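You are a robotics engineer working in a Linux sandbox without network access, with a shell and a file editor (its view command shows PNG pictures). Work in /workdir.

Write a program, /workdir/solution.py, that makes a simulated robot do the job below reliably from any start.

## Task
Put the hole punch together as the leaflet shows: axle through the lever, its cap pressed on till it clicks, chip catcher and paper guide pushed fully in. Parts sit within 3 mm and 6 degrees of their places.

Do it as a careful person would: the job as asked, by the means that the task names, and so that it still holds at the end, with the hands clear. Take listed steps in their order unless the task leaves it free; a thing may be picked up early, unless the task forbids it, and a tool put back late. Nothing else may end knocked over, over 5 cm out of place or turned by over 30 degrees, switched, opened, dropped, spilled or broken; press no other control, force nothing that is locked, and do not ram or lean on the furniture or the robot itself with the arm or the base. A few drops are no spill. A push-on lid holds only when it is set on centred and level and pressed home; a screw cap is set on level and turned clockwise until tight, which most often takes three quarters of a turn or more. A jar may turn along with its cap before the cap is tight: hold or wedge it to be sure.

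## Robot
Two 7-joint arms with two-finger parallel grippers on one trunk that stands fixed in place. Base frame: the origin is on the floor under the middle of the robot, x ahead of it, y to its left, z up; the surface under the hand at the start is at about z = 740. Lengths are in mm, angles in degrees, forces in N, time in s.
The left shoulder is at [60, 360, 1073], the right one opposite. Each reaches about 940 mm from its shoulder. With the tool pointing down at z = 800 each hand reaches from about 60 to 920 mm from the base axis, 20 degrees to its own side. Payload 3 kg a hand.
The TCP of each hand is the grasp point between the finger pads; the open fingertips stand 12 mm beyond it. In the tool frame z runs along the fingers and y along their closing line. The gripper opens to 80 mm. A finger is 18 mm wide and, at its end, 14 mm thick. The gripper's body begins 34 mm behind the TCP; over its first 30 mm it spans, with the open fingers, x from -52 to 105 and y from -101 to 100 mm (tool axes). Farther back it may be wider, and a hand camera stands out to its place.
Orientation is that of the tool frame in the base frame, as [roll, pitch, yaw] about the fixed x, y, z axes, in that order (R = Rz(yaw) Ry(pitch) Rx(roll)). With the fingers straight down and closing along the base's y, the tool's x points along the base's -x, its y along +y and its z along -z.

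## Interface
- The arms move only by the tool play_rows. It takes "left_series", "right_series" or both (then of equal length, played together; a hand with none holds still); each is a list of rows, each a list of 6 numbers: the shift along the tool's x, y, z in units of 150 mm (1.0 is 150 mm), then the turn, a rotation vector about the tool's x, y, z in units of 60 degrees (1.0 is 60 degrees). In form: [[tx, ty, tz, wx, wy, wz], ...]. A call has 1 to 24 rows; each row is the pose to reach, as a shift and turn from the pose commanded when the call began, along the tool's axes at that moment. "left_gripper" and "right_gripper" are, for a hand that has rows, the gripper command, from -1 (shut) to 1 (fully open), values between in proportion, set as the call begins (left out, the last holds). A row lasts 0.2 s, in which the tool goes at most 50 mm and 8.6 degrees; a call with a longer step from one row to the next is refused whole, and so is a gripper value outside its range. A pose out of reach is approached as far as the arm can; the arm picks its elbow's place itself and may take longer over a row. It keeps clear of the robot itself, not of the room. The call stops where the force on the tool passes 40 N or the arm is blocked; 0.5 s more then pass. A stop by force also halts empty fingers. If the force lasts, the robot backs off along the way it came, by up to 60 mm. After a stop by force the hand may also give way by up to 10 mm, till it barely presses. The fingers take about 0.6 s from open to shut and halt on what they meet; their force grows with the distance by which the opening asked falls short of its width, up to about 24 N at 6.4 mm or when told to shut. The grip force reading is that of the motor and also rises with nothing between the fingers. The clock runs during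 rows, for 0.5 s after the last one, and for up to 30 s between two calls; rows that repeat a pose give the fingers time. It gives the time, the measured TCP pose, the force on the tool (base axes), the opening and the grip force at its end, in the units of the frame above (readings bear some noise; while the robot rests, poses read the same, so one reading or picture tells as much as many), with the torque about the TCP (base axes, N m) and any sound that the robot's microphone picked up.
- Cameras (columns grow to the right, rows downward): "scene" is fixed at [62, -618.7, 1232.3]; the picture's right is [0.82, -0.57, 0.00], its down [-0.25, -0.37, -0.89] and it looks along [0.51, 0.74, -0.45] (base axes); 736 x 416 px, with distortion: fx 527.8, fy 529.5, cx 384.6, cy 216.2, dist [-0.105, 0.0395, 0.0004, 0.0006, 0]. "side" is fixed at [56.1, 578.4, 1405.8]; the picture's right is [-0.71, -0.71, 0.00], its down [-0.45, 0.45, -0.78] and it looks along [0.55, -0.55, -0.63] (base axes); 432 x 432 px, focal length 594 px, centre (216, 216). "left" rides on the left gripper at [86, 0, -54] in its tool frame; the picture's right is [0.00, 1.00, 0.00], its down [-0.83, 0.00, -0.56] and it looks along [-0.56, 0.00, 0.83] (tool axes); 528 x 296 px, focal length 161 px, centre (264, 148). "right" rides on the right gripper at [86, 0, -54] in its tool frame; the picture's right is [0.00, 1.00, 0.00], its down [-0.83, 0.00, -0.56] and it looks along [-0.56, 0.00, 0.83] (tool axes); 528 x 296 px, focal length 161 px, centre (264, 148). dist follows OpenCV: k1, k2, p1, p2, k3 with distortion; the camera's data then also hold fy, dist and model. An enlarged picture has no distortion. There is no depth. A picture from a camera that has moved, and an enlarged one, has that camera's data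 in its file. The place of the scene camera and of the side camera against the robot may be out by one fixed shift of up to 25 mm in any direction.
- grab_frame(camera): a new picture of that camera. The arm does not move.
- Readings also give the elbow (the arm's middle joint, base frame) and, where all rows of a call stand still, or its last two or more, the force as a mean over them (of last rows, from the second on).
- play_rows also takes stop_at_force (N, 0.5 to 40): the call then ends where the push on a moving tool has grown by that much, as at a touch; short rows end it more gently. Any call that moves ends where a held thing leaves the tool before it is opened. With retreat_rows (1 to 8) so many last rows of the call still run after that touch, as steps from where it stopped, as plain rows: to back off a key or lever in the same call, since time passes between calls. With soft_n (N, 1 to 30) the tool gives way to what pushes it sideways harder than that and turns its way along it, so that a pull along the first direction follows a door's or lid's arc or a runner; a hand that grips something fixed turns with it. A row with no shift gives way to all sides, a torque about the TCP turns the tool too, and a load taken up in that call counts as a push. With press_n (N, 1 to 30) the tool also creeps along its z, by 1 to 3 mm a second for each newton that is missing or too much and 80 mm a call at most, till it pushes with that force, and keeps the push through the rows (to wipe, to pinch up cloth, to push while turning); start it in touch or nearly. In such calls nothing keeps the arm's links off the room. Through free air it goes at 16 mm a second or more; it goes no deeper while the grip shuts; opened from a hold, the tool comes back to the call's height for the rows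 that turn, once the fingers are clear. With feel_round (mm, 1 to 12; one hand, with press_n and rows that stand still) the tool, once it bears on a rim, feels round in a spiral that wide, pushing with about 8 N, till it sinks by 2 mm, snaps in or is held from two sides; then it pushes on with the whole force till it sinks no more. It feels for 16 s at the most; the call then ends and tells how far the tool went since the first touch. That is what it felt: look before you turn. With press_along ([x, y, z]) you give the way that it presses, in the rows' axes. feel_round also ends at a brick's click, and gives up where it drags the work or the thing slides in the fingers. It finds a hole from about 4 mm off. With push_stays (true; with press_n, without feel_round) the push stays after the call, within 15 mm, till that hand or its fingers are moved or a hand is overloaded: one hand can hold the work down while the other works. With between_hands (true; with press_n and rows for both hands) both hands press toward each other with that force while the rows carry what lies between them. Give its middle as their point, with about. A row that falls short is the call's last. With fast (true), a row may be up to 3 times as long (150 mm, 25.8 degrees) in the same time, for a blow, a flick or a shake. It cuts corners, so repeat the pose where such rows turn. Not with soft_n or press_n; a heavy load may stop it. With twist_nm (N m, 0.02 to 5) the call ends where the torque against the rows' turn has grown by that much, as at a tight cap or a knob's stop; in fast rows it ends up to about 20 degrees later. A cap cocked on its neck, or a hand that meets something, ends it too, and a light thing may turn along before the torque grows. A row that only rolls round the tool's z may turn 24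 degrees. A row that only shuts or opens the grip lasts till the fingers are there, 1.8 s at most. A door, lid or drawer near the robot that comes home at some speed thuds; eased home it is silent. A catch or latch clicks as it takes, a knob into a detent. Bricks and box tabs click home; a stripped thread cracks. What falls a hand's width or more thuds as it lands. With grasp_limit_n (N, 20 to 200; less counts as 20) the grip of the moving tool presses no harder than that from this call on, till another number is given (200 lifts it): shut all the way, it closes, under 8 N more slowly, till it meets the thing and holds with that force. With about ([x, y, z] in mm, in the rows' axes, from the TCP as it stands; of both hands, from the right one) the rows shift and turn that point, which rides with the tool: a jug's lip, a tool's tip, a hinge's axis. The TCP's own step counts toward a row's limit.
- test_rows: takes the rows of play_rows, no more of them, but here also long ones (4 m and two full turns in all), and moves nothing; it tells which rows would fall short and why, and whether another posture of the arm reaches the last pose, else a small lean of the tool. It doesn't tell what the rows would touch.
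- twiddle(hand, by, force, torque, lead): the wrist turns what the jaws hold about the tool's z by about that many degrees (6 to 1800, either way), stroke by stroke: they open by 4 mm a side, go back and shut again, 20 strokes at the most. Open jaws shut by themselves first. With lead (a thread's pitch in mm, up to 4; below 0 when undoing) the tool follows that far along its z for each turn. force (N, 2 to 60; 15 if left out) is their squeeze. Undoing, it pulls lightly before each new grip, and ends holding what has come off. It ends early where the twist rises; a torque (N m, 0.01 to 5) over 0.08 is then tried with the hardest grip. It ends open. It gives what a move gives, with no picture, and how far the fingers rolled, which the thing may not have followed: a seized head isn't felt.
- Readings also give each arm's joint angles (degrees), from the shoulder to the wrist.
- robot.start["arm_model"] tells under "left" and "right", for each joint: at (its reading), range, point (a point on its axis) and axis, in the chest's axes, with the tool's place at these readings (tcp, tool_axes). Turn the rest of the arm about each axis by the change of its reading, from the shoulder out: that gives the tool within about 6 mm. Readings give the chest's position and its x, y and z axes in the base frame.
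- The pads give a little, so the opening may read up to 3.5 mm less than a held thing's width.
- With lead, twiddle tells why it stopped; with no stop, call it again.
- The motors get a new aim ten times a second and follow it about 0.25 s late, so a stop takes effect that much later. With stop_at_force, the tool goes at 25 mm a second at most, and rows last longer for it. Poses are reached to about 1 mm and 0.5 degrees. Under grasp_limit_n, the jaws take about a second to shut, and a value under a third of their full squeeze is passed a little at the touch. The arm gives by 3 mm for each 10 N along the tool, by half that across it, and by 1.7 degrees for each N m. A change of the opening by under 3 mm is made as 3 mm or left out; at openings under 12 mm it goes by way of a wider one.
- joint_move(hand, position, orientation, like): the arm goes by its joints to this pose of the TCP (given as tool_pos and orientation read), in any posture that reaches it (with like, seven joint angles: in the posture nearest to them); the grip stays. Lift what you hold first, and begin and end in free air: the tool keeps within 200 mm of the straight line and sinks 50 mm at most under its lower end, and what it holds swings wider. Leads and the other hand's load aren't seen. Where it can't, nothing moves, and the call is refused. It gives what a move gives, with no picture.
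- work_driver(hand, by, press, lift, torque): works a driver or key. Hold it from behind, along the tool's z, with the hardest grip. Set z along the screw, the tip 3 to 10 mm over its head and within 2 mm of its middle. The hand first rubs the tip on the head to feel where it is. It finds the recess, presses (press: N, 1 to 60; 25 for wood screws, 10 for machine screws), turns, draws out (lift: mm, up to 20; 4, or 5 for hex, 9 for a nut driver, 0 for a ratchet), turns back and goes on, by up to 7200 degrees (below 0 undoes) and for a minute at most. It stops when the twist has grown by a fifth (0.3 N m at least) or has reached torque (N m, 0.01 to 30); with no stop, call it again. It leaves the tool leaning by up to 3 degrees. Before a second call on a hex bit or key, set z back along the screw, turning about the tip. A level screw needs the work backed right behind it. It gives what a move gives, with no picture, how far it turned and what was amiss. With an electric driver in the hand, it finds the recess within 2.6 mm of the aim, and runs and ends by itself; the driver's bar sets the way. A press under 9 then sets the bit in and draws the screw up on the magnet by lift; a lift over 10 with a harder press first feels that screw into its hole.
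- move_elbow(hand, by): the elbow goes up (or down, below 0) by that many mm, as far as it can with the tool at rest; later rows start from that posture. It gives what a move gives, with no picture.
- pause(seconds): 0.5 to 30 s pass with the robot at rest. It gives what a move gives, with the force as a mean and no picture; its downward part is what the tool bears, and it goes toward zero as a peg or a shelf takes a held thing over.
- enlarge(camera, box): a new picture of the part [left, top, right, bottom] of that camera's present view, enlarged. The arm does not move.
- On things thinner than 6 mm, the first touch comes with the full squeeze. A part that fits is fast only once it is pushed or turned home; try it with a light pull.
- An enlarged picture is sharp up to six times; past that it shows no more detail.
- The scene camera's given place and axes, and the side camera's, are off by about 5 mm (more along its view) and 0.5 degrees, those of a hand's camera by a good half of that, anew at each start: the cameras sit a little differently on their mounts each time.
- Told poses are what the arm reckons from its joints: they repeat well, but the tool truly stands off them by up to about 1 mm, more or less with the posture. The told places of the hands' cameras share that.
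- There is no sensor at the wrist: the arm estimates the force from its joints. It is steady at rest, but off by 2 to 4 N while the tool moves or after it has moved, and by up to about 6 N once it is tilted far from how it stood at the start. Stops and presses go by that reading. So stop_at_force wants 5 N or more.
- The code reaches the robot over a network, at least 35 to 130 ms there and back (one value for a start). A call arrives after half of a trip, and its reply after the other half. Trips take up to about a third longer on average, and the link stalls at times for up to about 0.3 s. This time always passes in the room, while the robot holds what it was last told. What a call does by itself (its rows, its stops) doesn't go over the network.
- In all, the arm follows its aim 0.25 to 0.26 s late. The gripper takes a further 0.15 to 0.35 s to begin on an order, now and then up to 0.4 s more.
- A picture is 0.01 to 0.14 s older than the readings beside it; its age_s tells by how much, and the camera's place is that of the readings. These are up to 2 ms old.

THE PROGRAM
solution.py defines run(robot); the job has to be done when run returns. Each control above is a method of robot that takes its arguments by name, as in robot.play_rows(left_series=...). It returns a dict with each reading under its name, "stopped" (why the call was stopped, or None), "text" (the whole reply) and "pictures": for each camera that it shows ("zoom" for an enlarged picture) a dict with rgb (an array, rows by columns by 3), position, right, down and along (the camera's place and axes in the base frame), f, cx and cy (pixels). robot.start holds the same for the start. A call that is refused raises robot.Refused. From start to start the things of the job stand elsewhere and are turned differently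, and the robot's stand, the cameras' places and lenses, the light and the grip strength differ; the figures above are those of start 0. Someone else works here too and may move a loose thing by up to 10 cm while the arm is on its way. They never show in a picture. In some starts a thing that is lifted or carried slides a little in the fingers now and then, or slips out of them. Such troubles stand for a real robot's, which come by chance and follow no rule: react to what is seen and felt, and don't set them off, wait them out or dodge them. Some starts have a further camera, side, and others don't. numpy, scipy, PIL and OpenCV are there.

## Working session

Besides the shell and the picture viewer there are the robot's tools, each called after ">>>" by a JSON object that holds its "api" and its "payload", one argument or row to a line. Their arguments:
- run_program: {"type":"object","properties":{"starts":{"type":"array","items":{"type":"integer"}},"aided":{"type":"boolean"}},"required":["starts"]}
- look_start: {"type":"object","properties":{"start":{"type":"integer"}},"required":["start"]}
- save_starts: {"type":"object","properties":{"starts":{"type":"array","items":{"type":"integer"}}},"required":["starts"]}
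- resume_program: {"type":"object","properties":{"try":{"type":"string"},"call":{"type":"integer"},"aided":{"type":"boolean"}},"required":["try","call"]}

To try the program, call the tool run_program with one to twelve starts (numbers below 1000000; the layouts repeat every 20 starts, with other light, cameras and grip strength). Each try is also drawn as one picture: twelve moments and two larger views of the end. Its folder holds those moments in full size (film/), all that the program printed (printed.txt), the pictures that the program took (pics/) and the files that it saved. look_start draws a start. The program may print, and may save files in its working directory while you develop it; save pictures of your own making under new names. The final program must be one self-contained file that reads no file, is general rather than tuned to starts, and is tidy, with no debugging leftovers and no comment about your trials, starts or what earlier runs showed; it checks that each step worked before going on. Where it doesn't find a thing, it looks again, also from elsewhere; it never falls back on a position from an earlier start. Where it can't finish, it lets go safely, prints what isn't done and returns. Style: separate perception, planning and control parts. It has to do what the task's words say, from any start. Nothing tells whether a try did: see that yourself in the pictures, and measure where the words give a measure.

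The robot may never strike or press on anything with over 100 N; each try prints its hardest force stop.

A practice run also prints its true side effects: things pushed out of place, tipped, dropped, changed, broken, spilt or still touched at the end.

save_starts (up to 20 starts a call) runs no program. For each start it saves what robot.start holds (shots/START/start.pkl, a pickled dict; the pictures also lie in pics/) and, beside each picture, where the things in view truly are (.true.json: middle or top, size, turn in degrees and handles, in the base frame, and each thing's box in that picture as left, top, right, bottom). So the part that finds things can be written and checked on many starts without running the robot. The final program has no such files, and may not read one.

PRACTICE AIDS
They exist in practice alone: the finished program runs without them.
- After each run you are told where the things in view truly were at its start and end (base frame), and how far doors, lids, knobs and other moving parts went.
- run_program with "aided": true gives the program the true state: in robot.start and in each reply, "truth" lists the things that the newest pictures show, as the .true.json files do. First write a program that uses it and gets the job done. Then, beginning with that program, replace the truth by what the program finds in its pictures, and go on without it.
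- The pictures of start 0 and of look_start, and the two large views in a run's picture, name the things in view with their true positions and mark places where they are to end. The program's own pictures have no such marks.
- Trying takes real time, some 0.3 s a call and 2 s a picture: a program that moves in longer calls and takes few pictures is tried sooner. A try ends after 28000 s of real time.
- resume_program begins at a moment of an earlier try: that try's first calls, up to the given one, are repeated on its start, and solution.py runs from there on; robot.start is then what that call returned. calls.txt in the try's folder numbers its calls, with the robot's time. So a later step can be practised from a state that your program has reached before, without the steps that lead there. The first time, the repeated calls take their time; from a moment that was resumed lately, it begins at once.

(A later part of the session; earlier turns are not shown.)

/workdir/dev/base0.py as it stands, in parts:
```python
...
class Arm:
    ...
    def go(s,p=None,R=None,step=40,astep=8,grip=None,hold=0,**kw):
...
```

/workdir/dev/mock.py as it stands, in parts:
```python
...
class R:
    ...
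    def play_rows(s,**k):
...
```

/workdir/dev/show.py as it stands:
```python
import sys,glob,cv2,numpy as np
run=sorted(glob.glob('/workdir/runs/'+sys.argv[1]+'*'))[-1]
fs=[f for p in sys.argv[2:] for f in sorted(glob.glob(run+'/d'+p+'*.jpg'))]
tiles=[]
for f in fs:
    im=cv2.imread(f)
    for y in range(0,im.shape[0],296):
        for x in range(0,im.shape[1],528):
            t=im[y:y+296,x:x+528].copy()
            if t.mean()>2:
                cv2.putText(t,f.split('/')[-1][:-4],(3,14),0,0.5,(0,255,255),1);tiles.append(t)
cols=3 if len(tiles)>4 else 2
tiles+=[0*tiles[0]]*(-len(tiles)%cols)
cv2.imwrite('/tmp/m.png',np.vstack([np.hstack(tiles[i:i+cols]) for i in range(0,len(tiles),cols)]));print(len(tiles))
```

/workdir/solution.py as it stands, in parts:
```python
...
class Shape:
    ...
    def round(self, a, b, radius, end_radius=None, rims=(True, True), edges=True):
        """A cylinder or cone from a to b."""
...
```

```bash
cd /workdir/dev; cat t39.py ld.py; cat src/20_edges.py
```

```text
# replay all measures of runs through Assembly.measure: python3 t39.py RUNGLOB KINDS
import sys,lib,types,time
from ld import *
kinds=sys.argv[2].split(',')
for run in sorted(glob.glob('/workdir/runs/'+sys.argv[1])):
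    c=Assembly.__new__(Assembly);load=None;lastplan=None
    for f in sorted(glob.glob(run+'/v*_measure.pkl'),key=lambda f:int(f.split('/v')[-1].split('_')[0])):
        d=pickle.load(open(f,'rb'));kind=d['part'];n=int(f.split('/v')[-1].split('_')[0])
        if kind not in kinds or 'watcher' not in d: continue
        pl=max(k for k in (int(p.split('/p')[-1].split('_')[0]) for p in glob.glob(run+'/p*_plan.pkl')) if k<n)
        if pl!=lastplan: load=Body(SHAPES[kind],d['load'],IN_HAND,d['hand']);c.sightings=[];first=d['load'];lastplan=pl
        vs=mkviews(d['views']);sc=mkscene(d['scene']);c.scene=sc;c.frame=Body(SHAPES['frame'],d['frame'],None)
        for v in vs:
            v.blockers=[(s,p) for s,p in v.blockers if not any(s is q and np.allclose(p,r) for q,r in sc.solids())]+sc.solids()
            if v.station==d['trusted']: v.station=d['trusted']
        arm=types.SimpleNamespace(load=load,station=d['trusted'])
        c.carried=(Thing(kind,np.eye(4)),types.SimpleNamespace(contact=np.array([apply(inverse(d['load']),np.zeros(3))])))
        c.last_sight=mkviews([d['last']])[0]
        if not d['again']: c.watcher=None
        t=time.time();old=as_six(d['load']@inverse(first))
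        try: c.measure(arm,vs,d['again'])
        except Setback as e: print('SETBACK',e)
        s=load.support([c.last_sight] if d["again"] else c.sightings)
        print('  ' if d['again'] else '>>',run[-3:],n,kind[:3],'%.2f %4.0f'%(s[0]/s[1],s[0]),'pool',len(c.sightings),as_six(load.pose@inverse(first)).round(1),'was',old[[0,2,4]].round(1),'part',(inverse(c.frame.pose)@vs[0].tools[d['hand']]@load.pose)[:3,3].round(1),'%.0fs'%(time.time()-t),flush=True)
from lib import *
def mkscene(t):
    sc=Scene();sc.frame,sc.board,sc.leaflet,sc.clutter,th=t
    for k,p,s in th:
        x=Thing(k,p);sc.things.append(x)
        if s: x.seat=min(SEATS[k],key=lambda q:np.linalg.norm((sc.frame@q.pose)[:3,3]-p[:3,3]))
    return sc
def mkviews(vs):
    return [View(v,v['camera'],v['tools'],v['station'],[(SHAPES[k] if isinstance(k,str) else fingers_shape(round(k)),p) for k,p in v['blockers']]) for v in vs]
def rl(run,name):
    f=sorted(glob.glob('/workdir/runs/'+run+'*/'+name+'*.pkl'))[-1];return pickle.load(open(f,'rb'))
def show(views,bodies,name='/tmp/m.png',cols=3):
    ims=[]
    for v in views:
        im=np.clip(v.rgb[:,:,::-1]*min(2.0,120/v.rgb.mean()),0,255).astype(np.uint8).copy()
        for b in bodies:
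            s=Sighting(v,b.shape,b.carrier(v)@b.pose,0.3)
            for p,o,w in zip(s.pixels,s.offsets,s.strengths):
                cv2.circle(im,(int(p[0]*8),int(p[1]*8)),7,(0,255,0) if abs(o)<1.3 and w>0.1 else (255,0,255),-1,cv2.LINE_AA,3)
        ims.append(cv2.resize(im,(528,296))[::-1,::-1])
    return ims
def sheet(ims,cols=3,name='/tmp/m.png'):
    ims=list(ims)+[0*ims[0]]*(-len(ims)%cols)
    cv2.imwrite(name,np.vstack([np.hstack(ims[i:i+cols]) for i in range(0,len(ims),cols)]))
def pic(run,n):
    f=glob.glob('/workdir/runs/%s*/pics/%03d_*.png'%(run,n))[0];c=json.load(open(f[:-4]+'.json'));c['rgb']=cv2.imread(f)[:,:,::-1].copy();return c
def told(c): return pose(c['position'],Rotation.from_matrix(np.column_stack([c['right'],c['down'],c['along']])).as_matrix())

# ======================================================================================================================
# Perception: pictures and the fitting of shapes to their edges
# ======================================================================================================================

CHANCE = 0.2
DRIFT, STEADY = np.repeat([1.0, 0.15], 3), np.repeat([0.2, 0.1], 3)


def sample(image, pixels):
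    """The image's values at a two-dimensional array of pixels."""
    return cv2.remap(image, pixels.astype(np.float32), None, cv2.INTER_LINEAR, borderMode=cv2.BORDER_REPLICATE)


def tint(name, rgb):
    """Whether colours, balanced so that the table is grey, are of the named kind."""
    red, green, blue = np.moveaxis(rgb + 0.04, -1, 0)
    if name == "red":
        return (red > 1.7 * green) & (red > 1.7 * blue)
    if name == "gold":
        return (blue < 0.56 * green) & (green > 0.66 * red)
    if name == "blue":
        return (blue > 1.45 * red) & (blue > 1.15 * green)
    if name == "teal":
        return (green > 1.45 * red) & (blue < 1.15 * green)
    if name == "steel":
        return (red < 1.35 * blue) & (green < 1.25 * blue)
    plain = np.abs(np.log(red / blue)) + np.abs(np.log(green ** 2 / red / blue)) < 0.42
    return plain & (green < 0.62) if name == "black" else plain


def grain(rgb):
    """How the grain of a picture grows with its brightness."""
    return np.sqrt(rgb.mean(axis=-1) + 8) / 8


def edge_field(rgb):
    """Each pixel's edge as a complex number: its strength (0 to 1), and twice the angle of its normal."""
    slopes = np.gradient(rgb, axis=1) + 1j * np.gradient(rgb, axis=0)
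    doubled = (slopes ** 2).sum(axis=2) / grain(rgb) ** 2
    size = np.abs(doubled).astype(np.float32)
    field = doubled / (cv2.dilate(size, np.ones((3, 3))) + max(20 * np.median(size), 6))
    return (cv2.GaussianBlur(np.dstack([field.real, field.imag]), (0, 0), 0.7) @ (1, 1j)).astype(np.complex64)


def hidden(points, eye, blockers, own=None):
    """Whether any of the shapes, other than the points' own, lies between each point and the eye."""
    result = np.zeros(len(points), bool)
    rays = unit(points - eye)
    for shape, place in blockers:
        middle = apply(place, shape.middle) - eye
        near = np.flatnonzero(np.linalg.norm(np.cross(rays, middle), axis=1) < shape.extent)
        if shape is not own and len(near):
            back = inverse(place)
            result[near] |= shape.hides(apply(back, points[near]), apply(back, eye))
    return result


class Layer:
    """An image in which edges are sought."""

    def __init__(self, rgb):
        self.rgb, self.fields = rgb, {}
        self.smooth = cv2.GaussianBlur(rgb, (0, 0), 0.8)
        slope = np.linalg.norm(cv2.blur(self.smooth[:, 2:] - self.smooth[:, :-2], (1, 5)), axis=2) / 2
        self.noise = max(float(np.percentile(slope / grain(self.smooth[:, 1:-1]), 40)), 0.3)

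    def edges(self, shrink):
        """The edge field of the picture made smaller by a whole factor."""
        if shrink not in self.fields:
            height, width = np.array(self.rgb.shape[:2]) // shrink
            small = cv2.resize(self.rgb[:height * shrink, :width * shrink], (width, height), interpolation=cv2.INTER_AREA)
            self.fields[shrink] = edge_field(cv2.GaussianBlur(small, (0, 0), 0.8))
        return self.fields[shrink]

    def edges_near(self, pixels, normals, reach, stride):
        """Offsets and strengths (0 to 1) of the edges that cross each normal within a reach, at a stride of pixels."""
        if ("smooth", stride) not in self.fields:
            self.fields["smooth", stride] = cv2.GaussianBlur(self.rgb, (0, 0), 0.8 * stride)
        count = int(np.ceil(reach / stride)) + 2
        steps = np.arange(-count, count + 1) * stride
        sideways = normals[:, None, ::-1] * (stride, -stride)
        lines = pixels[:, None] + normals[:, None] * steps[:, None]
        profile = sum(sample(self.fields["smooth", stride], lines + k * sideways) for k in (-2.4, -1.2, 0, 1.2, 2.4))
        slope = np.linalg.norm(profile[:, 2:] - profile[:, :-2], axis=2) / 10
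        before, here, after = slope[:, :-2], slope[:, 1:-1], slope[:, 2:]
        peak = (here >= before) & (here > after)
        offsets = steps[2:-2] + np.where(peak, 0.5 * stride * (before - after) / np.minimum(before - 2 * here + after, -1e-6), 0)
        contrast = np.maximum(here / self.noise / grain(profile[:, 2:-2] / 5) - 1.8, 0)
        return offsets, peak * contrast / (contrast + 3)


class View(Layer):
    """A picture, its camera, and the shapes that are known to stand in its way.

    `tools` holds both hands' poses at that time; pictures from one posture of an arm have the same `station`.
    """

    def __init__(self, picture, camera=None, tools=None, station=None, blockers=()):
        super().__init__(np.asarray(picture["rgb"], np.float32))
        self.camera, self.tools, self.station, self.blockers = camera, tools, station, blockers
        self.focal = picture["f"]
        self.centre = np.array([picture["cx"], picture["cy"]]) - 0.5
        self.size = np.array(self.rgb.shape[1::-1])

    @property
    def matte(self):
        """The picture without narrow gleams and with its brightness evened out, so that shadows fade and colours stay."""
        if "matte" not in self.fields:
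            shade, disc = self.rgb.mean(axis=2), cv2.getStructuringElement(cv2.MORPH_ELLIPSE, (int(self.focal / 50) | 1,) * 2)
            dull = np.minimum(shade + 1, 1.1 * cv2.morphologyEx(cv2.GaussianBlur(shade, (0, 0), 0.7), cv2.MORPH_OPEN, disc) + 3)
            self.fields["matte"] = Layer(self.rgb * (dull / (shade + 1) * (110 / (dull + 10)) ** 0.65)[..., None])
        return self.fields["matte"]

    def tinted(self, name):
        if name not in self.fields:
            self.fields[name] = cv2.blur(tint(name, self.smooth / self.grey).astype(np.float32), (3, 3))
        return self.fields[name]

    def pixels(self, local):
        return self.centre + self.focal * local[..., :2] / np.maximum(local[..., 2:], 1e-3)

    def project(self, points):
        return self.pixels(apply(inverse(self.camera), points))

    def holds(self, pixels, border=3):
        return np.all((pixels >= border) & (pixels <= self.size - 1 - border), axis=-1)

    def rays(self, pixels):
        flat = (np.asarray(pixels, float) - self.centre) / self.focal
        return unit(np.concatenate([flat, np.ones_like(flat[..., :1])], axis=-1) @ self.camera[:3, :3].T)

    def on_level(self, pixels, height):
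        """Where the pixels' rays meet a horizontal plane."""
        rays, eye = self.rays(pixels), self.camera[:3, 3]
        return eye + rays * (height - eye[2]) / np.minimum(rays[..., 2:], -1e-3)

    def grey(self):
        """The colour that the most nearly neutral part of the picture has."""
        pixels = self.smooth[::6, ::6].reshape(-1, 3) + 1
        cast = np.ptp(np.log(pixels), axis=1)
        return np.median(pixels[cast <= max(0.3, np.percentile(cast, 10))], axis=0)


class Outline:
    """The edge samples of a shape that a view shows."""

    def __init__(self, view, shape, relative):
        """`relative` is the shape's pose in the camera's frame."""
        self.view, self.layer = view, view.matte if shape.shiny else view
        self.shape, self.relative = shape, relative
        eye = inverse(relative)[:3, 3]
        points = shape.edge_points(eye)
        local = apply(relative, points)
        pixels = view.pixels(local)
        tangents = (view.pixels(local + 0.01 * shape.tangents @ relative[:3, :3].T) - pixels) / 0.01
        length = np.linalg.norm(tangents, axis=1) * local[:, 2] / view.focal
        chosen = np.flatnonzero(view.holds(pixels) & (local[:, 2] > 20) & (length > 0.25))
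        chosen = chosen[~shape.hides(points[chosen], eye)]
        self.chosen = chosen[~hidden(apply(view.camera, local[chosen]), view.camera[:3, 3], view.blockers, shape)]
        self.points, self.pixels = points[self.chosen], pixels[self.chosen]
        self.normals = unit(tangents[self.chosen, ::-1] * (1, -1))
        self.sharp = self.chosen < shape.sharp
        self.lengths = length[self.chosen] * shape.spacing
        self.scale = view.focal / (np.median(local[self.chosen, 2]) if len(self.chosen) else 200)

    def slide(self, radius, colour=None):
        """Slides the outline by up to so many mm: the most evidence for it, the share of it seen there, and the shift."""
        if len(self.chosen) < 5:
            return 0.0, 0.0, np.zeros(2)
        shrink = max(1, round(self.scale / 1.8))
        steps = np.arange(-int(radius * self.scale / shrink), int(radius * self.scale / shrink) + 1)
        shifts = np.array(list(itertools.product(steps, steps)))
        shares, length = self.edge_shares(self.pixels + shrink * shifts[:, None], shrink)
        if colour:
            filled, area = self.colour_shares(shifts * shrink, colour)
            shares = shares * np.minimum(1, filled / (0.45 if colour in ("grey", "steel") else 0.75))
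            length = length + (0 if colour in ("grey", "steel") else 0.3 * area * filled)
        evidence = (shares - CHANCE) * length
        best = evidence.argmax()
        return evidence[best], shares[best], shifts[best] * shrink

    def colour_shares(self, shifts, colour):
        """For each shift, the share of the shape's area that has the colour; and that area."""
        cell = max(2.0, self.shape.extent / 15)
        local = apply(self.relative, self.shape.skin(cell))
        pixels = self.view.pixels(local)
        blocked = hidden(apply(self.view.camera, local), self.view.camera[:3, 3], self.view.blockers, self.shape)
        pixels = pixels[self.view.holds(pixels) & ~blocked]
        pixels = pixels[np.unique(np.round(pixels / self.scale / cell) @ (1, 1j), return_index=True)[1]]
        if not len(pixels):
            return np.zeros(len(shifts)), 0.0
        pixels = pixels.mean(axis=0) + 0.92 * (pixels - pixels.mean(axis=0))
        return sample(self.view.tinted(colour), pixels + shifts[:, None]).mean(axis=1), len(pixels) * cell ** 2

    def edge_shares(self, pixels, shrink):
        """For each placing of the samples, the share of the outline that edges bear out; and the outline's length.

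        Edges along and across the outline's main direction must both be there, so that a mere line counts little.
        """
        field = self.layer.edges(shrink)
        spots = np.clip((pixels + 0.5) / shrink, 0, np.array(field.shape[::-1]) - 1).astype(int)
        apart = (self.pixels[:, None] - self.pixels) / self.scale
        twins = np.exp(-np.einsum("ijk,ik->ij", apart, self.normals) ** 2 - (apart ** 2).sum(axis=2) / 16)
        crowd = twins * (self.normals @ self.normals.T) ** 2 @ self.lengths / (4 * np.sqrt(np.pi))
        weights = self.lengths / np.maximum(crowd, 1)
        doubled = (self.normals @ (1, -1j)) ** 2
        lengthwise = (1 + np.cos(np.angle(doubled) - np.angle(weights @ doubled))) / 2
        support = (field[spots[..., 1], spots[..., 0]] * doubled).real
        shares = [np.maximum(support @ (weights * part), 0) / (weights @ part + 1) for part in (lengthwise, 1 - lengthwise)]
        length = weights @ np.where(self.sharp, 1, 0.4)
        return np.sqrt(shares[0] * shares[1]) * weights.sum() / max(length, 1e-6), length


class Sighting(Outline):
    """An outline with each sample matched to an edge of the picture."""

    def __init__(self, view, shape, relative, distance):
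        """Edges are sought within the distance, in mm."""
        super().__init__(view, shape, relative)
        stride = max(1, round(2 * self.scale / shape.detail) / 2)
        self.reach = reach = max(distance * self.scale, 2.5 * stride)
        self.offsets = self.strengths = np.zeros(0)
        if len(self.chosen):
            offsets, strengths = self.layer.edges_near(self.pixels, self.normals, reach, stride)
            best = np.argmax(strengths * np.exp(-0.5 * (offsets / (0.6 * reach)) ** 2), axis=1)[:, None]
            self.offsets = np.take_along_axis(offsets, best, 1)[:, 0]
            self.strengths = np.take_along_axis(strengths, best, 1)[:, 0] * self.sharp

    def misses(self, shape, relative):
        """How far, in pixels, the samples are from their edges with the shape at this pose."""
        points = shape.edge_points(inverse(relative)[:3, 3], self.chosen)
        moved = self.view.pixels(apply(relative, points)) - self.pixels
        return np.sum(moved * self.normals, axis=1) - self.offsets


def fit_edges(arrange, spreads, distances, start=None):
    """Finds the numbers that lay shapes onto the edges of pictures.

    `arrange(numbers)` lists (view, shape, pose in the camera's frame); `spreads` tell how far from zero each number
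    is expected to be; `distances` are how far edges are sought in each round.
    """
    spreads = np.asarray(spreads, float)
    numbers = np.zeros(len(spreads)) if start is None else np.array(start, float)
    for distance in distances:
        items = arrange(numbers)
        sightings = [Sighting(*item, distance) for item in items]
        misses = np.concatenate([-s.offsets for s in sightings])
        strengths = np.concatenate([s.strengths * s.shape.trust for s in sightings])
        reach = np.concatenate([np.full(len(s.offsets), s.reach) for s in sightings])
        columns = []
        for probe in np.eye(len(numbers)) * 0.01:
            moved = [s.misses(new[1], new[2]) if new[1] is not old[1] or np.any(new[2] != old[2]) else -s.offsets
                     for s, old, new in zip(sightings, items, arrange(numbers + probe))]
            columns.append((np.concatenate(moved) - misses) / 0.01)
        slopes = np.array(columns).T
        step = np.zeros(len(numbers))
        for scale in (0.8, 0.45, 0.3):
            weights = strengths / (1 + ((misses + slopes @ step) / (scale * reach)) ** 2) ** 2 / (0.7 + 0.35 * reach) ** 2
            normal = slopes.T @ (slopes * weights[:, None]) + np.diag(spreads ** -2.0)
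            step = -np.linalg.solve(normal, slopes.T @ (weights * misses) + numbers / spreads ** 2)
        numbers = numbers + step
    return numbers


def grid(limits, steps):
    axes = [np.arange(-int(limit / step), int(limit / step) + 1) * step for limit, step in zip(limits, steps)]
    return np.array(list(itertools.product(*axes)))


class Body:
    """A shape whose pose is sought; with a hand, the pose is relative to that hand's tool.

    The spreads tell how far it may be off along and about the axes of the base, at the shape's middle, or of the tool.
    """

    def __init__(self, shape, place, spreads, hand=None):
        self.shape, self.pose, self.spreads, self.hand = shape, place, spreads, hand

    def moved(self, six):
        pivot = np.zeros(3) if self.hand else apply(self.pose, self.shape.middle)
        return shifted(nudge(six) @ shifted(self.pose, -pivot), pivot)

    def carrier(self, view):
        """The frame in which the pose is given, as seen from the view's camera."""
        return inverse(view.camera) @ (view.tools[self.hand] if self.hand else np.eye(4))

    def outline(self, view):
        return Outline(view, self.shape, self.carrier(view) @ self.pose)

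    def search(self, views, limits, steps, blur, doubt=0.05):
        """Tries a grid of poses, as `choose` does; `doubt` is the share of the evidence that is lost at each limit."""
        sixes = grid(limits, steps)
        weights = np.exp(-doubt * np.sum((sixes / np.maximum(limits, 1)) ** 2, axis=1))
        return self.choose(views, np.array([self.moved(six) for six in sixes]), blur, weights)

    def choose(self, views, poses, blur, weights=1.0):
        """Moves to the best of the poses; edges count within about `blur` mm.

        Returns the three best that are well apart, each with the evidence for it.
        """
        evidence, found = np.zeros(len(poses)), []
        for view in views:
            outline = self.outline(view)
            if len(outline.chosen) >= 5:
                relative = self.carrier(view) @ poses
                pixels = view.pixels(outline.points @ relative[:, :3, :3].transpose(0, 2, 1) + relative[:, None, :3, 3])
                shares, length = outline.edge_shares(pixels, max(1, round(outline.scale * blur / 1.5)))
                evidence += shares * length
        evidence, corners = evidence * weights, poses[:, :3] @ np.insert(self.shape.corners[::3], 3, 1, axis=1).T
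        while len(found) < 3 and evidence.max() >= 0:
            best = evidence.argmax()
            found.append((poses[best], evidence[best]))
            evidence[np.linalg.norm(corners - corners[best], axis=1).max(axis=1) < 3 * blur] = -1
        self.pose = found[0][0]
        return found

    def has_slid(self, before, after):
        """Whether the edges on the body differ between two pictures from the camera of the hand that holds it."""
        points = apply(self.pose, self.shape.skin(max(1.0, self.shape.extent / 40)))
        for view in (before, after):
            local = apply(self.carrier(view), points)
            blocked = hidden(apply(view.camera, local), view.camera[:3, 3], view.blockers, self.shape)
            points = points[view.holds(view.pixels(local)) & ~blocked]
        if len(points) < 20:
            return True

        def edges(view, slide):
            local = apply(self.carrier(view) @ nudge(slide), points)
            shrink = max(1, round(view.focal / np.median(local[:, 2]) / 3))
            field = view.edges(shrink)
            return unit(sample(np.dstack([field.real, field.imag]), (view.pixels(local)[None] + 0.5) / shrink - 0.5).ravel())

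        slides = [(x, 0, z, 0, swing, 0) for x, z, swing in itertools.product((0, -1.5, 1.5), (0, -1.5, 1.5), (0, -2, 2))]
        likeness = np.array([edges(after, slide) for slide in slides]) @ edges(before, slides[0])
        return likeness[0] < max(0.55, likeness.max() - 0.04)

    def support(self, views):
        """The length of the outline that the pictures bear out, and the length that is in view."""
        outlines = [self.outline(view) for view in views]
        lengths = [outline.lengths.sum() for outline in outlines]
        return np.dot([outline.slide(0.6)[1] for outline in outlines], lengths), max(sum(lengths), 30)

    def share(self, views):
        """The share of the visible outline that the pictures bear out."""
        return operator.truediv(*self.support(views))


def register(views, body, trusted):
    """Shifts the body, and the camera of each station but the trusted one, until all views show it in one place."""
    outlines, views, shifts = [body.outline(view) for view in views], [copy.copy(view) for view in views], {}
    for station in {view.station for view in views}:
        best = max((outline for outline in outlines if outline.view.station == station), key=lambda o: o.lengths.sum())
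        evidence, _, shift = best.slide(4.0)
        shifts[station] = (evidence > 5) * best.view.camera[:3, :2] @ shift / best.scale
    body.pose = shifted(body.pose, shifts[trusted])
    for view in views:
        view.camera = shifted(view.camera, shifts[trusted] - shifts[view.station])
    return views


def refine(views, bodies, distances, trusted=None):
    """Fits bodies to pictures together, and returns the views with their cameras corrected.

    A camera's place is off a little with each posture of its arm; the trusted station is the reference.
    """
    stations = list(dict.fromkeys(view.station for view in views))
    carriers = [[body.carrier(view) for body in bodies] for view in views]

    def arrange(numbers):
        sixes = numbers.reshape(-1, 6)
        places = [body.moved(six) for body, six in zip(bodies, sixes)]
        drifts = dict(zip(stations, map(nudge, sixes[len(bodies):])))
        return [(view, body.shape, drifts[view.station] @ carrier @ place)
                for view, row in zip(views, carriers) for body, carrier, place in zip(bodies, row, places)]

    spreads = [body.spreads for body in bodies] + [STEADY if station == trusted else DRIFT for station in stations]
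    sixes = fit_edges(arrange, np.concatenate(spreads), distances).reshape(-1, 6)
    for body, six in zip(bodies, sixes):
        body.pose = body.moved(six)
    views = [copy.copy(view) for view in views]
    for view in views:
        view.camera = view.camera @ inverse(nudge(sixes[len(bodies) + stations.index(view.station)]))
    return views
```

```bash
cd /workdir/dev; export OMP_NUM_THREADS=1 OPENBLAS_NUM_THREADS=1; python3 show.py 026_start145 495 525 ; for r in ../runs/02[3-6]_*; do awk -v r=${r##*/} '/\] plan /{k=$3;n=0} /slid/{s=$3} /\] measure /{n++; if(n==1||s=="True") if(k=="axle"||k=="catcher"||k=="guide"||k=="lever"){match($0,/dload \[[^]]*\]/); print r,$1,k,s,substr($0,RSTART,RLENGTH),$NF}}' $r/trace.txt; done | sed 's/  */ /g' | awk '{print}' | sort -k3,3 -s | cut -c4-110
```

```text
12
_start116 [355|835] axle False dload [ 1.64 -0.02 -1.26 0. -0.04 0. ] ]
_start119 [423|944] axle False dload [ 2.54 0.07 -2.9 0.21 0.09 1.1 ] ]
_start120 [382|917] axle False dload [ 0.57 0.03 -1.8 -0.01 0.68 -0.63] 0.01]
_start122 [359|836] axle False dload [ 0.53 0.09 -0.58 0.13 -0.3 -0.24] 0.01]
_start121 [403|943] axle False dload [ 0.94 0.03 -1.56 0. 0.23 0.1 ] 0.32
_start123 [381|876] axle False dload [ 0.08 0.08 -0.38 2.4 0.68 -0.14] 0.37
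_start126 [677|1737] axle False dload [-0.55 -0.04 0.02 -0.04 0.36 -0.41] 0.29
_start134 [404|997] axle False dload [-0.09 -0.04 -0.84 0.09 0.07 0.24] 0.29
_start123 [371|869] axle False dload [ 2.3 -0.01 -0.13 3.01 -0.14 -0.37] 0.33
_start128 [465|1129] axle False dload [ 2.57 0.01 -2.79 -0. 0.35 0.11] 0.41
_start154 [383|868] axle False dload [ 3.44 -0.01 -3.17 1.58 -0.92 0.21] 0.29
_start145 [387|1176] axle False dload [ 4.35 0.11 -4.05 0.07 0.25 0.1 ] 0.32
_start145 [405|1203] axle True dload [-0. -0. 0. -0. 0. -0.] 0.09
_start146 [408|1367] axle False dload [ 4.83 -0.29 -3.91 0.2 1.62 -0.11] 0.35
_start146 [522|1622] axle False dload [ 0.97 -0.02 -0.76 0.03 -1.32 0.04] 0.29
_start147 [433|1290] axle False dload [ 1.05 -0.09 -0.12 0.08 0.87 -0.04] 0.30
_start149 [378|1179] axle False dload [ 2.37 0.34 -3.31 4.98 0.23 0.49] 0.34
_start151 [542|1595] axle False dload [ 4.44 -0.41 -4.14 -1.25 0.3 -0.12] 0.32
_start152 [355|1125] axle False dload [ 1.2 -0.08 -1.2 0.03 0.14 0.02] 0.27
_start153 [414|1306] axle False dload [ 4.74 0.36 -5.63 4.81 0.42 0.39] 0.34
_start158 [438|1506] axle False dload [ 2.55 -0.33 -2.93 1.51 -1.32 0.18] 0.24
_start158 [467|1562] axle True dload [-2.71 0.14 1.82 0.01 1.16 -0.03] 0.48
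_start116 [483|1233] catcher True dload [ 4.35 -0.23 -3.3 -0.37 -9.58 -0.21] -0.17]
_start116 [577|1500] catcher False dload [ 0.04 0.03 -0.18 1.29 0.73 -0.12] 0.01]
_start119 [525|1245] catcher False dload [ 0.66 -0.02 -0.66 0.28 -0.84 -0.08] 0.02]
_start122 [477|1189] catcher False dload [-1.02 0.25 2.14 -3.3 3.39 -2.15] -0.05]
_start121 [508|1271] catcher False dload [ 0.15 -0.1 0.02 -0.14 0.3 0.58] 0.36
_start134 [536|1408] catcher False dload [ 0.54 0.03 0.99 0.54 0.37 -0.04] 0.34
_start123 [537|1315] catcher False dload [-1.18 -0.03 0.64 -0.77 -0.98 -0.09] 0.35
_start128 [581|1449] catcher False dload [-0.84 0.02 -0.51 0.68 0.36 -1.06] 0.37
_start128 [629|1602] catcher True dload [-0.05 0.12 -0.54 0.09 0.08 0.19] 0.38
_start154 [510|1193] catcher False dload [ 0.03 -0.03 0.11 0.37 -0.23 0.59] 0.35
_start145 [495|1456] catcher False dload [ 3.91 -0.34 -4.64 -0.61 0.08 -0.58] 0.35
_start145 [594|1794] catcher False dload [ 0.28 0.02 -0.09 -1.24 0.36 -1.22] 0.36
_start147 [536|1587] catcher False dload [-1.57 -0.39 -1.1 0.52 0.38 0.2 ] 0.30
_start147 [564|1657] catcher True dload [ 0.01 0. -0. -0. -0.08 -0.02] 0.39
_start149 [485|1474] catcher False dload [ 0.65 0.03 1.88 0.25 -0.01 -0.23] 0.33
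_start151 [649|1891] catcher False dload [-0.07 -0.06 -0.55 -0.58 -1.1 -0.28] 0.32
_start152 [502|1511] catcher False dload [-1.02 -0.02 0.48 -0.52 0.23 -0.26] 0.36
_start153 [549|1673] catcher False dload [-0.08 0.02 -0.14 1.53 0.15 -0.18] 0.36
_start158 [566|1866] catcher True dload [-0.13 -0.02 0.42 -0.67 -2.53 -0.23] 0.34
_start116 [683|1785] guide False dload [-0.58 0.03 1.47 0.34 -0.75 0.18] 0.01]
_start119 [615|1493] guide False dload [ 1.44 -0.04 -2.48 -0.63 0.7 0.59] 0.01]
_start122 [596|1593] guide False dload [ 0.06 -0.02 0.99 0.38 -2.18 0.24] 0.03]
_start121 [622|1693] guide False dload [ 1.41 0.37 -2.6 0.03 0.34 0.27] 0.31
_start123 [650|1737] guide False dload [ 0.72 -0. -1.02 -0.67 0.54 -0.06] 0.32
_start128 [742|1928] guide False dload [-1.15 -0.11 -1.12 -0.4 0.07 0.28] 0.28
_start154 [650|1616] guide False dload [ 1.86 -0.04 -1.91 -0.13 0.24 0.18] 0.29
_start145 [721|2077] guide False dload [-0.24 -0.02 0.38 0.04 -0.18 -0.07] 0.28
_start147 [643|1903] guide False dload [-2.56 -0.02 1.93 0.02 -0.14 -0.12] 0.26
_start149 [573|1755] guide False dload [ 1.9 -0.08 -2.69 -0.21 0.31 -0.08] 0.32
_start151 [762|2166] guide False dload [ 0.7 -0.05 -1.76 -0.02 0.17 -0.05] 0.33
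_start152 [587|1755] guide False dload [-2.87 -0.03 0.12 -1.28 -0. 0.38] 0.24
_start153 [660|2004] guide False dload [ 0.29 0.1 0.83 -0.04 0.15 0.26] 0.36
_start158 [681|2151] guide False dload [ 0.56 -0.05 -1.5 -0.13 0.17 0.05] 0.31
_start116 [270|664] lever False dload [-0.11 0.04 1.01 -0.26 -0.5 0.26] -0.01]
_start119 [336|780] lever False dload [-1.24 0.06 0.1 -0.21 0.12 -0.07] ]
_start120 [298|744] lever False dload [-0.39 0.01 -0.47 -0.07 -0.24 -0.23] -0.01]
_start122 [275|671] lever False dload [-1.13 -0.06 0.25 -0.49 -0.27 -0.31] -0.01]
_start121 [318|772] lever False dload [-1.18 0.11 0.1 0.27 -0.29 0.36] 0.44
_start123 [299|718] lever False dload [ 1.02 -0.03 -1.02 0.04 0.73 0.11] 0.45
_start126 [543|1460] lever False dload [-0.22 0. -0.25 0.06 -0.21 -0.38] 0.50
_start126 [643|1652] lever True dload [ 0.01 0. 0. -0. -0.14 0. ] 0.45
_start134 [318|807] lever False dload [ 0.15 -0.03 -0.52 0.46 0.29 0.26] 0.45
_start134 [348|862] lever True dload [-0. -0. 0.01 -0.01 0.16 0.01] 0.47
_start134 [369|907] lever True dload [-0.01 0. 0. -0. 0.09 -0. ] 0.44
_start123 [292|720] lever False dload [ 0.35 0.37 -0.08 0.12 0.35 -0.19] 0.46
_start128 [338|896] lever False dload [-0.03 0.04 0.41 0.88 -0.03 -0.27] 0.46
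_start154 [300|720] lever False dload [-0.37 -0. -0.24 -0.13 -0.34 -0.1 ] 0.45
_start145 [301|1007] lever False dload [ 0.11 0.03 -0.21 -0.33 0.09 -0.6 ] 0.49
_start146 [325|1228] lever False dload [-0.45 0.01 -0.08 -0.37 -0.29 -0.24] 0.45
_start147 [299|1039] lever False dload [ 0.01 0.05 0.03 0.22 -0.15 0.17] 0.47
_start149 [291|999] lever False dload [-0.09 -0.05 -0.49 -0.05 0.14 -0.18] 0.48
_start151 [457|1442] lever False dload [-0.03 -0.03 -0.79 -0.59 0.43 -0.2 ] 0.46
_start152 [271|933] lever False dload [ 1.5 0.02 -1.68 0.2 -0.53 -0.14] 0.45
_start153 [330|1156] lever False dload [ 0.3 0.01 1.02 -0.2 -0.3 -0.67] 0.48
_start158 [361|1348] lever True dload [ 0.37 -0.33 -0.67 -0.15 2.92 0.28] 0.42
```

View /tmp/m.png

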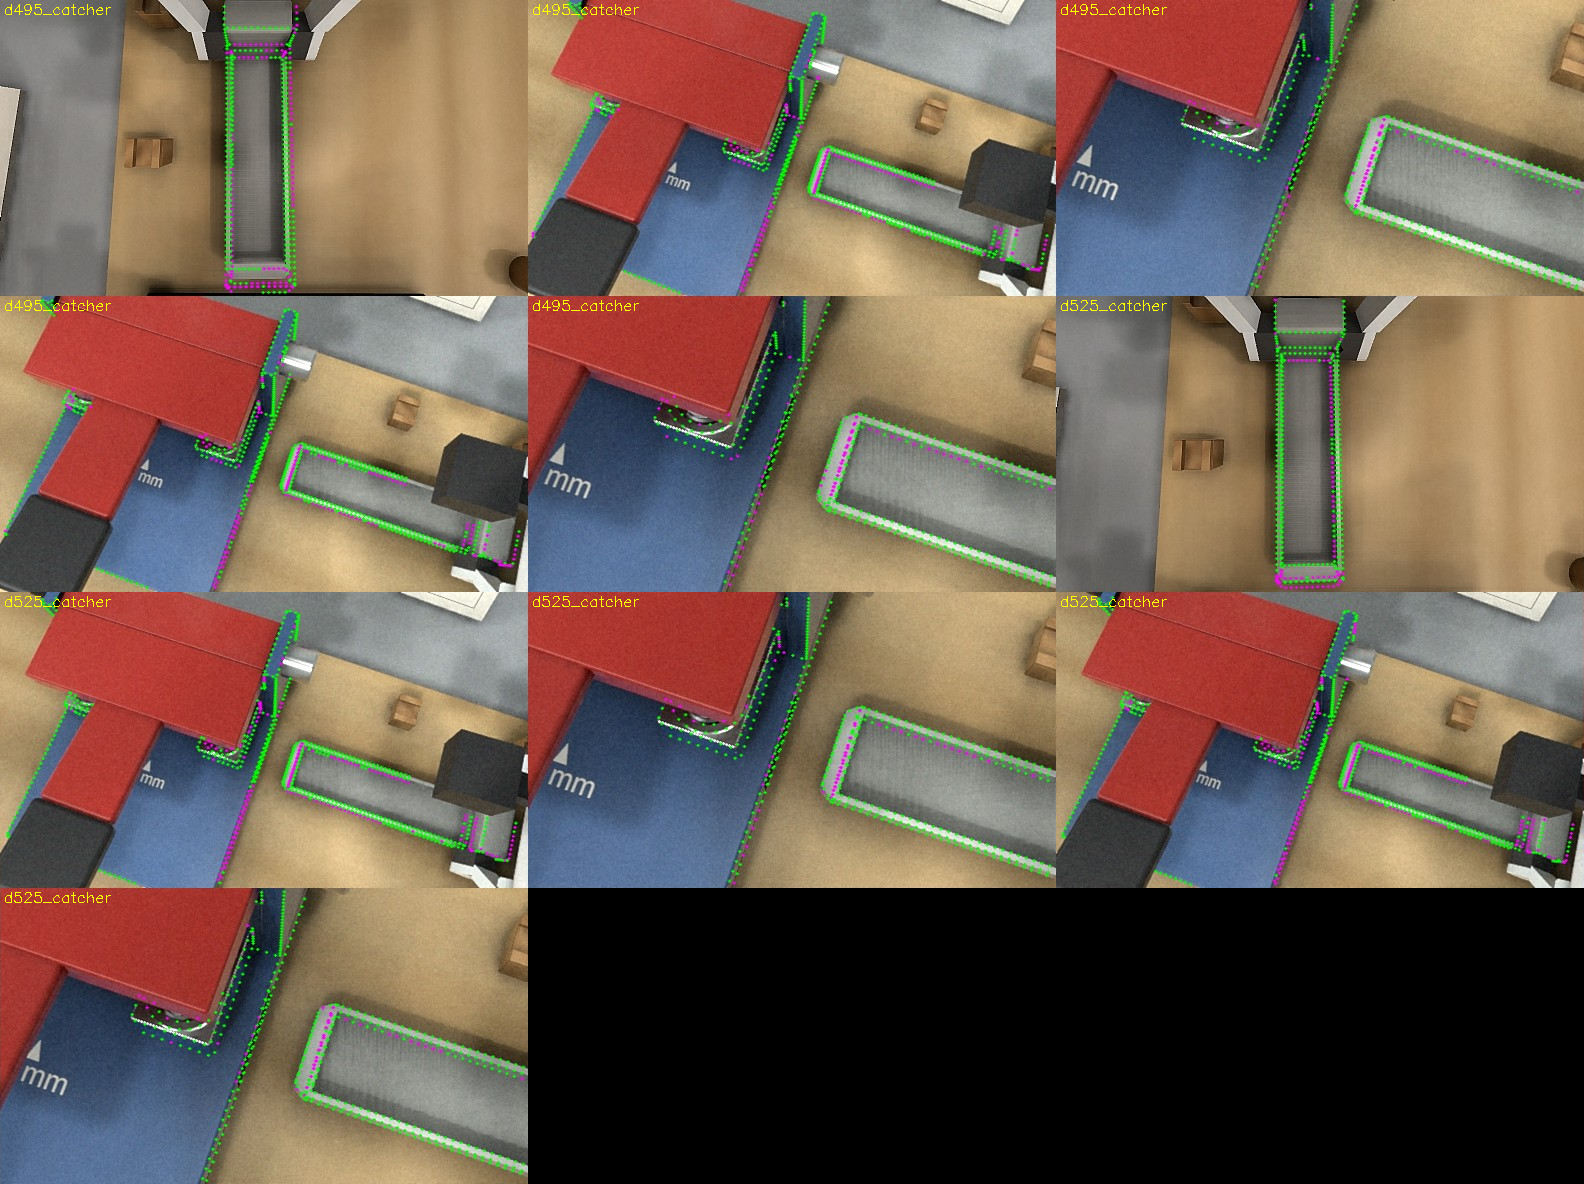

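```bash
cd /workdir/dev; sed -n 523,537p ../runs/026_start146/calls.txt; grep "^\[53[1-5]|" ../runs/026_start146/trace.txt | cut -c1-200; sed -n 588,595p ../runs/025_start128/calls.txt;  grep "^\[59[0-4]|" ../runs/025_start128/trace.txt | cut -c1-200; cat base0.py | head -60
```

```text
523 1001.1 s play_rows
524 1002.1 s play_rows
525 1003.1 s play_rows
526 1004.7 s play_rows
527 1005.7 s play_rows
528 1006.6 s play_rows
529 1006.7 s enlarge
530 1006.8 s enlarge
531 1006.9 s enlarge
532 1008.9 s play_rows
533 1009.8 s play_rows
534 1010.8 s play_rows
535 1012.6 s play_rows
536 1014.1 s play_rows
537 1016.1 s play_rows
[531|1632]   share frame 0.51 682 [683.36 141.81 748.48  -0.09   0.03   3.65]
[531|1632]   slid False
[531|1633] measure dframe [-0.36  0.15 -0.1   0.    0.   -0.04] dload [ 0.   -0.   -0.    0.    0.02  0.  ] part [ 56.92 -66.07  78.77   0.    -1.     0.  ] 0.38
[534|1637]   reach left [-0.11 -0.5  -0.4   0.07 -0.05 -0.15] F [-0.7 -0.6 -0.6]
[535|1640]   call right {'stop_at_force': 8} stopped: stopped in row 6 ( [] [753.8 -58.  833. ] F [-1.3 -0.6 -1. ] Fo [ 2.3  0.2 -0.2] w 16.8
[535|1640]   reach left [10.43 -0.76 -1.66  0.11  0.25  0.66] F [-1.3 -0.6 -1. ]
[535|1640]   NOT IN
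588 1155.3 s enlarge
589 1155.5 s enlarge
590 1155.6 s enlarge
591 1158.1 s play_rows
592 1159.2 s play_rows
593 1160.2 s play_rows
594 1162.3 s play_rows
595 1163.8 s play_rows
[590|1466]   share frame 0.39 470 [631.47  87.46 748.56   0.05  -0.03   1.53]
[590|1466]   slid False
[590|1468] measure dframe [-0.32 -0.21  0.16 -0.   -0.    0.05] dload [0.   0.   0.   0.01 0.02 0.  ] part [ 15.11 -65.8    4.78  -0.    -1.     0.  ] 0.38
[593|1473]   reach left [-0.21  0.38  0.48 -0.34  0.03  0.05] F [ 0.1 -0.4  1.1]
[594|1478]   call right {'stop_at_force': 8} stopped: stopped in row 5 ( [] [651.9 -91.8 769. ] F [0.6 0.1 0.8] Fo [ 1.3 -0.6 -0.1] w 30.5
[594|1478]   reach left [ 8.08  0.25 -0.67 -0.24  0.13 -0.05] F [0.6 0.1 0.8]
[594|1478]   NOT IN
import numpy as np, cv2, pickle
from scipy.spatial.transform import Rotation as Ro
def RPY(o): return Ro.from_euler('xyz',o,degrees=True).as_matrix()
def rot(axis,deg):
    a=np.array(axis,float); return Ro.from_rotvec(a/np.linalg.norm(a)*np.radians(deg)).as_matrix()
DOWN=np.array([[-1.,0,0],[0,1,0],[0,0,-1]])
def down(yaw=0,tilt=0):
    # tilt>0: fingers point away from the camera side
    return rot([0,0,1],yaw)@rot([0,1,0],-tilt)@DOWN
class Arm:
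    def __init__(s,robot,hand):
        s.r=robot;s.h=hand;s.last=robot.start;s.sync(robot.start)
    def sync(s,r):
        s.last=r;s.p=np.array(r[s.h+'_tool_pos'],float);s.R=RPY(r[s.h+'_orientation'])
    def go(s,p=None,R=None,step=40,astep=8,grip=None,hold=0,**kw):
        p=s.p if p is None else np.array(p,float);R=s.R if R is None else R
        while True:
            d=s.R.T@(p-s.p);w=Ro.from_matrix(s.R.T@R).as_rotvec(degrees=True)
            n=max(1,int(np.ceil(max(np.linalg.norm(d)/step,np.linalg.norm(w)/astep))))
            m=min(n,24)
            rows=[list(d*i/n/150)+list(w*i/n/60) for i in range(1,m+1)]
            if m==n: rows+= [rows[-1]]*min(hold,24-m)
            a={s.h+'_series':[[float(x) for x in q] for q in rows]}
            if grip is not None:a[s.h+'_gripper']=grip/40-1
            r=s.r.play_rows(**a,**kw);s.last=r
            if r['stopped']: s.sync(r);print('STOP',r['stopped']);return r
            s.p=s.p+s.R@d*m/n;s.R=s.R@Ro.from_rotvec(w*m/n,degrees=True).as_matrix()
            if m==n:return r
    def jm(s,p,R,**kw):
        r=s.r.joint_move(hand=s.h,position=[float(x) for x in p],orientation=[float(x) for x in Ro.from_matrix(R).as_euler('xyz',degrees=True)],**kw)
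        s.sync(r);return r
def proj(c,P):
    d=np.atleast_2d(P)-c['position'];z=d@c['along']
    return np.stack([c['cx']+c['f']*(d@c['right'])/z,c['cy']+c['f']*(d@c['down'])/z],1)
def camof(arm):
    R=arm.R
    return dict(position=arm.p+R@[86,0,-54],right=R@[0,1.,0],down=R@[-0.8273,0,-0.5618],along=R@[-0.5618,0,0.8273],f=161.,cx=264.,cy=148.)
def zoom(arm,P,z=6):
    u,v=proj(camof(arm),np.array(P,float))[0]
    w,h=264/z,148/z
    u=np.clip(u,w,528-w);v=np.clip(v,h,296-h)
    return arm.r.enlarge(camera=arm.h,box=[int(round(x)) for x in(u-w,v-h,u+w,v+h)])['pictures']['zoom']
def view(P,dist,az,el):
    """TCP pose whose camera looks at P from `dist`, heading az, looking down by el"""
    R=down(az,55.8-el)
    al=R@[-0.5618,0,0.8273]
    return np.array(P,float)-al*dist-R@[86,0,-54],R
```

```bash
cd /workdir/dev; cat > x1.py <<'E'
def frame_of(robot):
    r=robot.grab_frame(camera='left')
    return [(t['name'][:11],np.round(t['centre'],1).tolist(),round(t['yaw'],1)) for t in r.get('truth',[]) if t['name'] in ('punch frame','lever axle','chip catcher') and 'centre' in t]
def run(robot):
    a=Arm(robot,'right');way=np.array(WAY);print(a.p,frame_of(robot));p0=a.p.copy()
    for i in range(8):
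        r=a.go(a.p+3*way,step=STEP,stop_at_force=20)
        print(i,np.round(np.array(r['right_tool_pos'])-p0,1),r['right_force'],r['right_ft_torque'],r['stopped'],frame_of(robot) if i%2 else '')
E
(cat base0.py; echo "WAY=(-0.064,0.998,0);STEP=1.01"; cat x1.py) > ../solution.py
```

```text
(no output)
```

>>> {"api": "resume_program", "payload": {
  "try": "026_start146",
  "call": 534,
  "aided": true
}}

```text
start 146: the program ran to its end; ended at 1021 s after 13 calls; force stops 0; side effects: hp axle is still touched; picture: runs/027_start146/film.png
truly, at the start (base frame, mm): return spring middle [797.0, 128.0, 747.0], turned 92.0 degrees; punch pin middle [515.0, 218.0, 751.0], turned 161.0 degrees; return spring middle [509.0, 153.0, 750.0], turned -175.0 degrees; punch pin middle [545.0, -154.0, 752.0], turned 129.0 degrees; punch lever middle [710.0, 337.0, 771.0], turned -180.0 degrees; lever axle middle [754.0, -41.0, 766.0], turned -180.0 degrees; chip catcher middle [465.0, 92.0, 753.0], turned -86.0 degrees; paper guide middle [522.0, 388.0, 762.0], turned -151.0 degrees; axle cap middle [629.0, -119.0, 761.0], turned 146.0 degrees; punch frame middle [680.0, 135.0, 795.0], turned -90.0 degrees; punch kit board middle [650.0, 135.0, 754.0], turned -90.0 degrees; teal t-shirt middle [612.0, 577.0, 784.0], its own corners (two of the hem, then the upper outer ends) [[620.0, 483.0, 743.0], [594.0, 587.0, 742.0], [741.0, 497.0, 752.0], [553.0, 508.0, 741.0]], the middle of its top edge [644.0, 687.0, 744.0], 12% lying open
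truly, at the end (base frame, mm): return spring middle [695.0, 190.0, 803.0], turned 11.0 degrees; punch pin middle [706.0, 111.0, 798.0], turned 132.0 degrees; return spring middle [706.0, 112.0, 803.0], turned -148.0 degrees; punch pin middle [695.0, 190.0, 798.0], turned 145.0 degrees; punch lever middle [678.0, 147.0, 837.0], turned -82.0 degrees; lever axle middle [752.0, 23.0, 825.0], turned 150.0 degrees; chip catcher middle [465.0, 92.0, 753.0], turned -86.0 degrees; paper guide middle [522.0, 388.0, 762.0], turned -151.0 degrees; axle cap middle [629.0, -119.0, 761.0], turned 146.0 degrees; punch frame middle [685.0, 149.0, 795.0], turned -82.0 degrees; hole punch leaflet middle [935.0, 71.0, 873.0], turned -85.0 degrees; punch kit board middle [650.0, 135.0, 754.0], turned -90.0 degrees
[754.3 -68.3 833.6] [('lever axle', [749.0, 4.0, 825.0], 158.0), ('chip catche', [465.0, 92.0, 753.0], -86.0), ('punch frame', [683.0, 141.0, 795.0], -86.0)]
0 [-0.4  2.6  0. ] [-0.5, -0.8, 0.1] [-0.05, 0.18, -0.18] None 
1 [-0.7  5.2 -0.3] [0.1, -2.2, 0.5] [0.1, 0.23, -0.21] None [('lever axle', [749.0, 9.0, 825.0], 158.0), ('chip catche', [465.0, 92.0, 753.0], -86.0), ('punch frame', [683.0, 141.0, 795.0], -86.0)]
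2 [-0.8  6.9 -0.1] [-0.8, -5.9, 0.4] [0.06, 0.25, -0.04] None 
3 [-0.3  7.7 -0.2] [-0.8, -9.7, 0.9] [0.15, 0.18, -0.08] None [('lever axle', [749.0, 11.0, 825.0], 155.0), ('chip catche', [465.0, 92.0, 753.0], -86.0), ('punch frame', [684.0, 141.0, 795.0], -86.0)]
4 [ 0.8 11.3  1. ] [0.3, -7.1, 0.0] [0.12, 0.09, -0.28] None 
5 [ 0.5 13.9  0.7] [2.0, -8.5, 0.0] [0.1, 0.22, -0.23] None [('lever axle', [751.0, 17.0, 825.0], 152.0), ('chip catche', [465.0, 92.0, 753.0], -86.0), ('punch frame', [685.0, 145.0, 795.0], -84.0)]
6 [ 0.5 16.   1. ] [2.1, -8.1, 0.2] [-0.07, 0.09, -0.38] None 
7 [ 0.  19.6  0.7] [1.0, -6.8, 1.3] [0.07, -0.03, -0.37] None [('lever axle', [752.0, 23.0, 825.0], 150.0), ('chip catche', [465.0, 92.0, 753.0], -86.0), ('punch frame', [685.0, 149.0, 795.0], -82.0)]
```

```bash
cd /workdir/dev; cat > x2.py <<'E'
def frame_of(robot):
    r=robot.grab_frame(camera='left')
    return [(t['name'][:11],np.round(t['centre'],1).tolist(),round(t['yaw'],1)) for t in r.get('truth',[]) if t['name'] in ('punch frame',PART) and 'centre' in t]
def run(robot):
    a=Arm(robot,'right');way=np.array(WAY);print(a.p,frame_of(robot));p0=a.p.copy();u=np.cross(way,[0,0,1]);v=np.array([0,0,1.])
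    a.go(a.p+LEAD*way,step=3)
    k=0;last=np.zeros(3)
    for i in range(6):
        rows=[]
        for j in range(PER):
            k+=1;ph=2*np.pi*k/PER;d=k*ADV*way+RAD*(np.cos(ph)*u+np.sin(ph)*v)
            rows.append([float(x) for x in a.R.T@(d-last)/150]+[0.,0.,0.])
        last=d
        r=robot.play_rows(right_series=rows,stop_at_force=20)
        print(i,np.round(np.array(r['right_tool_pos'])-p0,1),r['right_force'],r['right_ft_torque'],r['stopped'],frame_of(robot) if i%2 else '')
E
(cat base0.py; echo "WAY=(-0.064,0.998,0);LEAD=4;PER=8;ADV=0.35;RAD=1.5;PART='lever axle'"; cat x2.py) > ../solution.py
```

```text
(no output)
```

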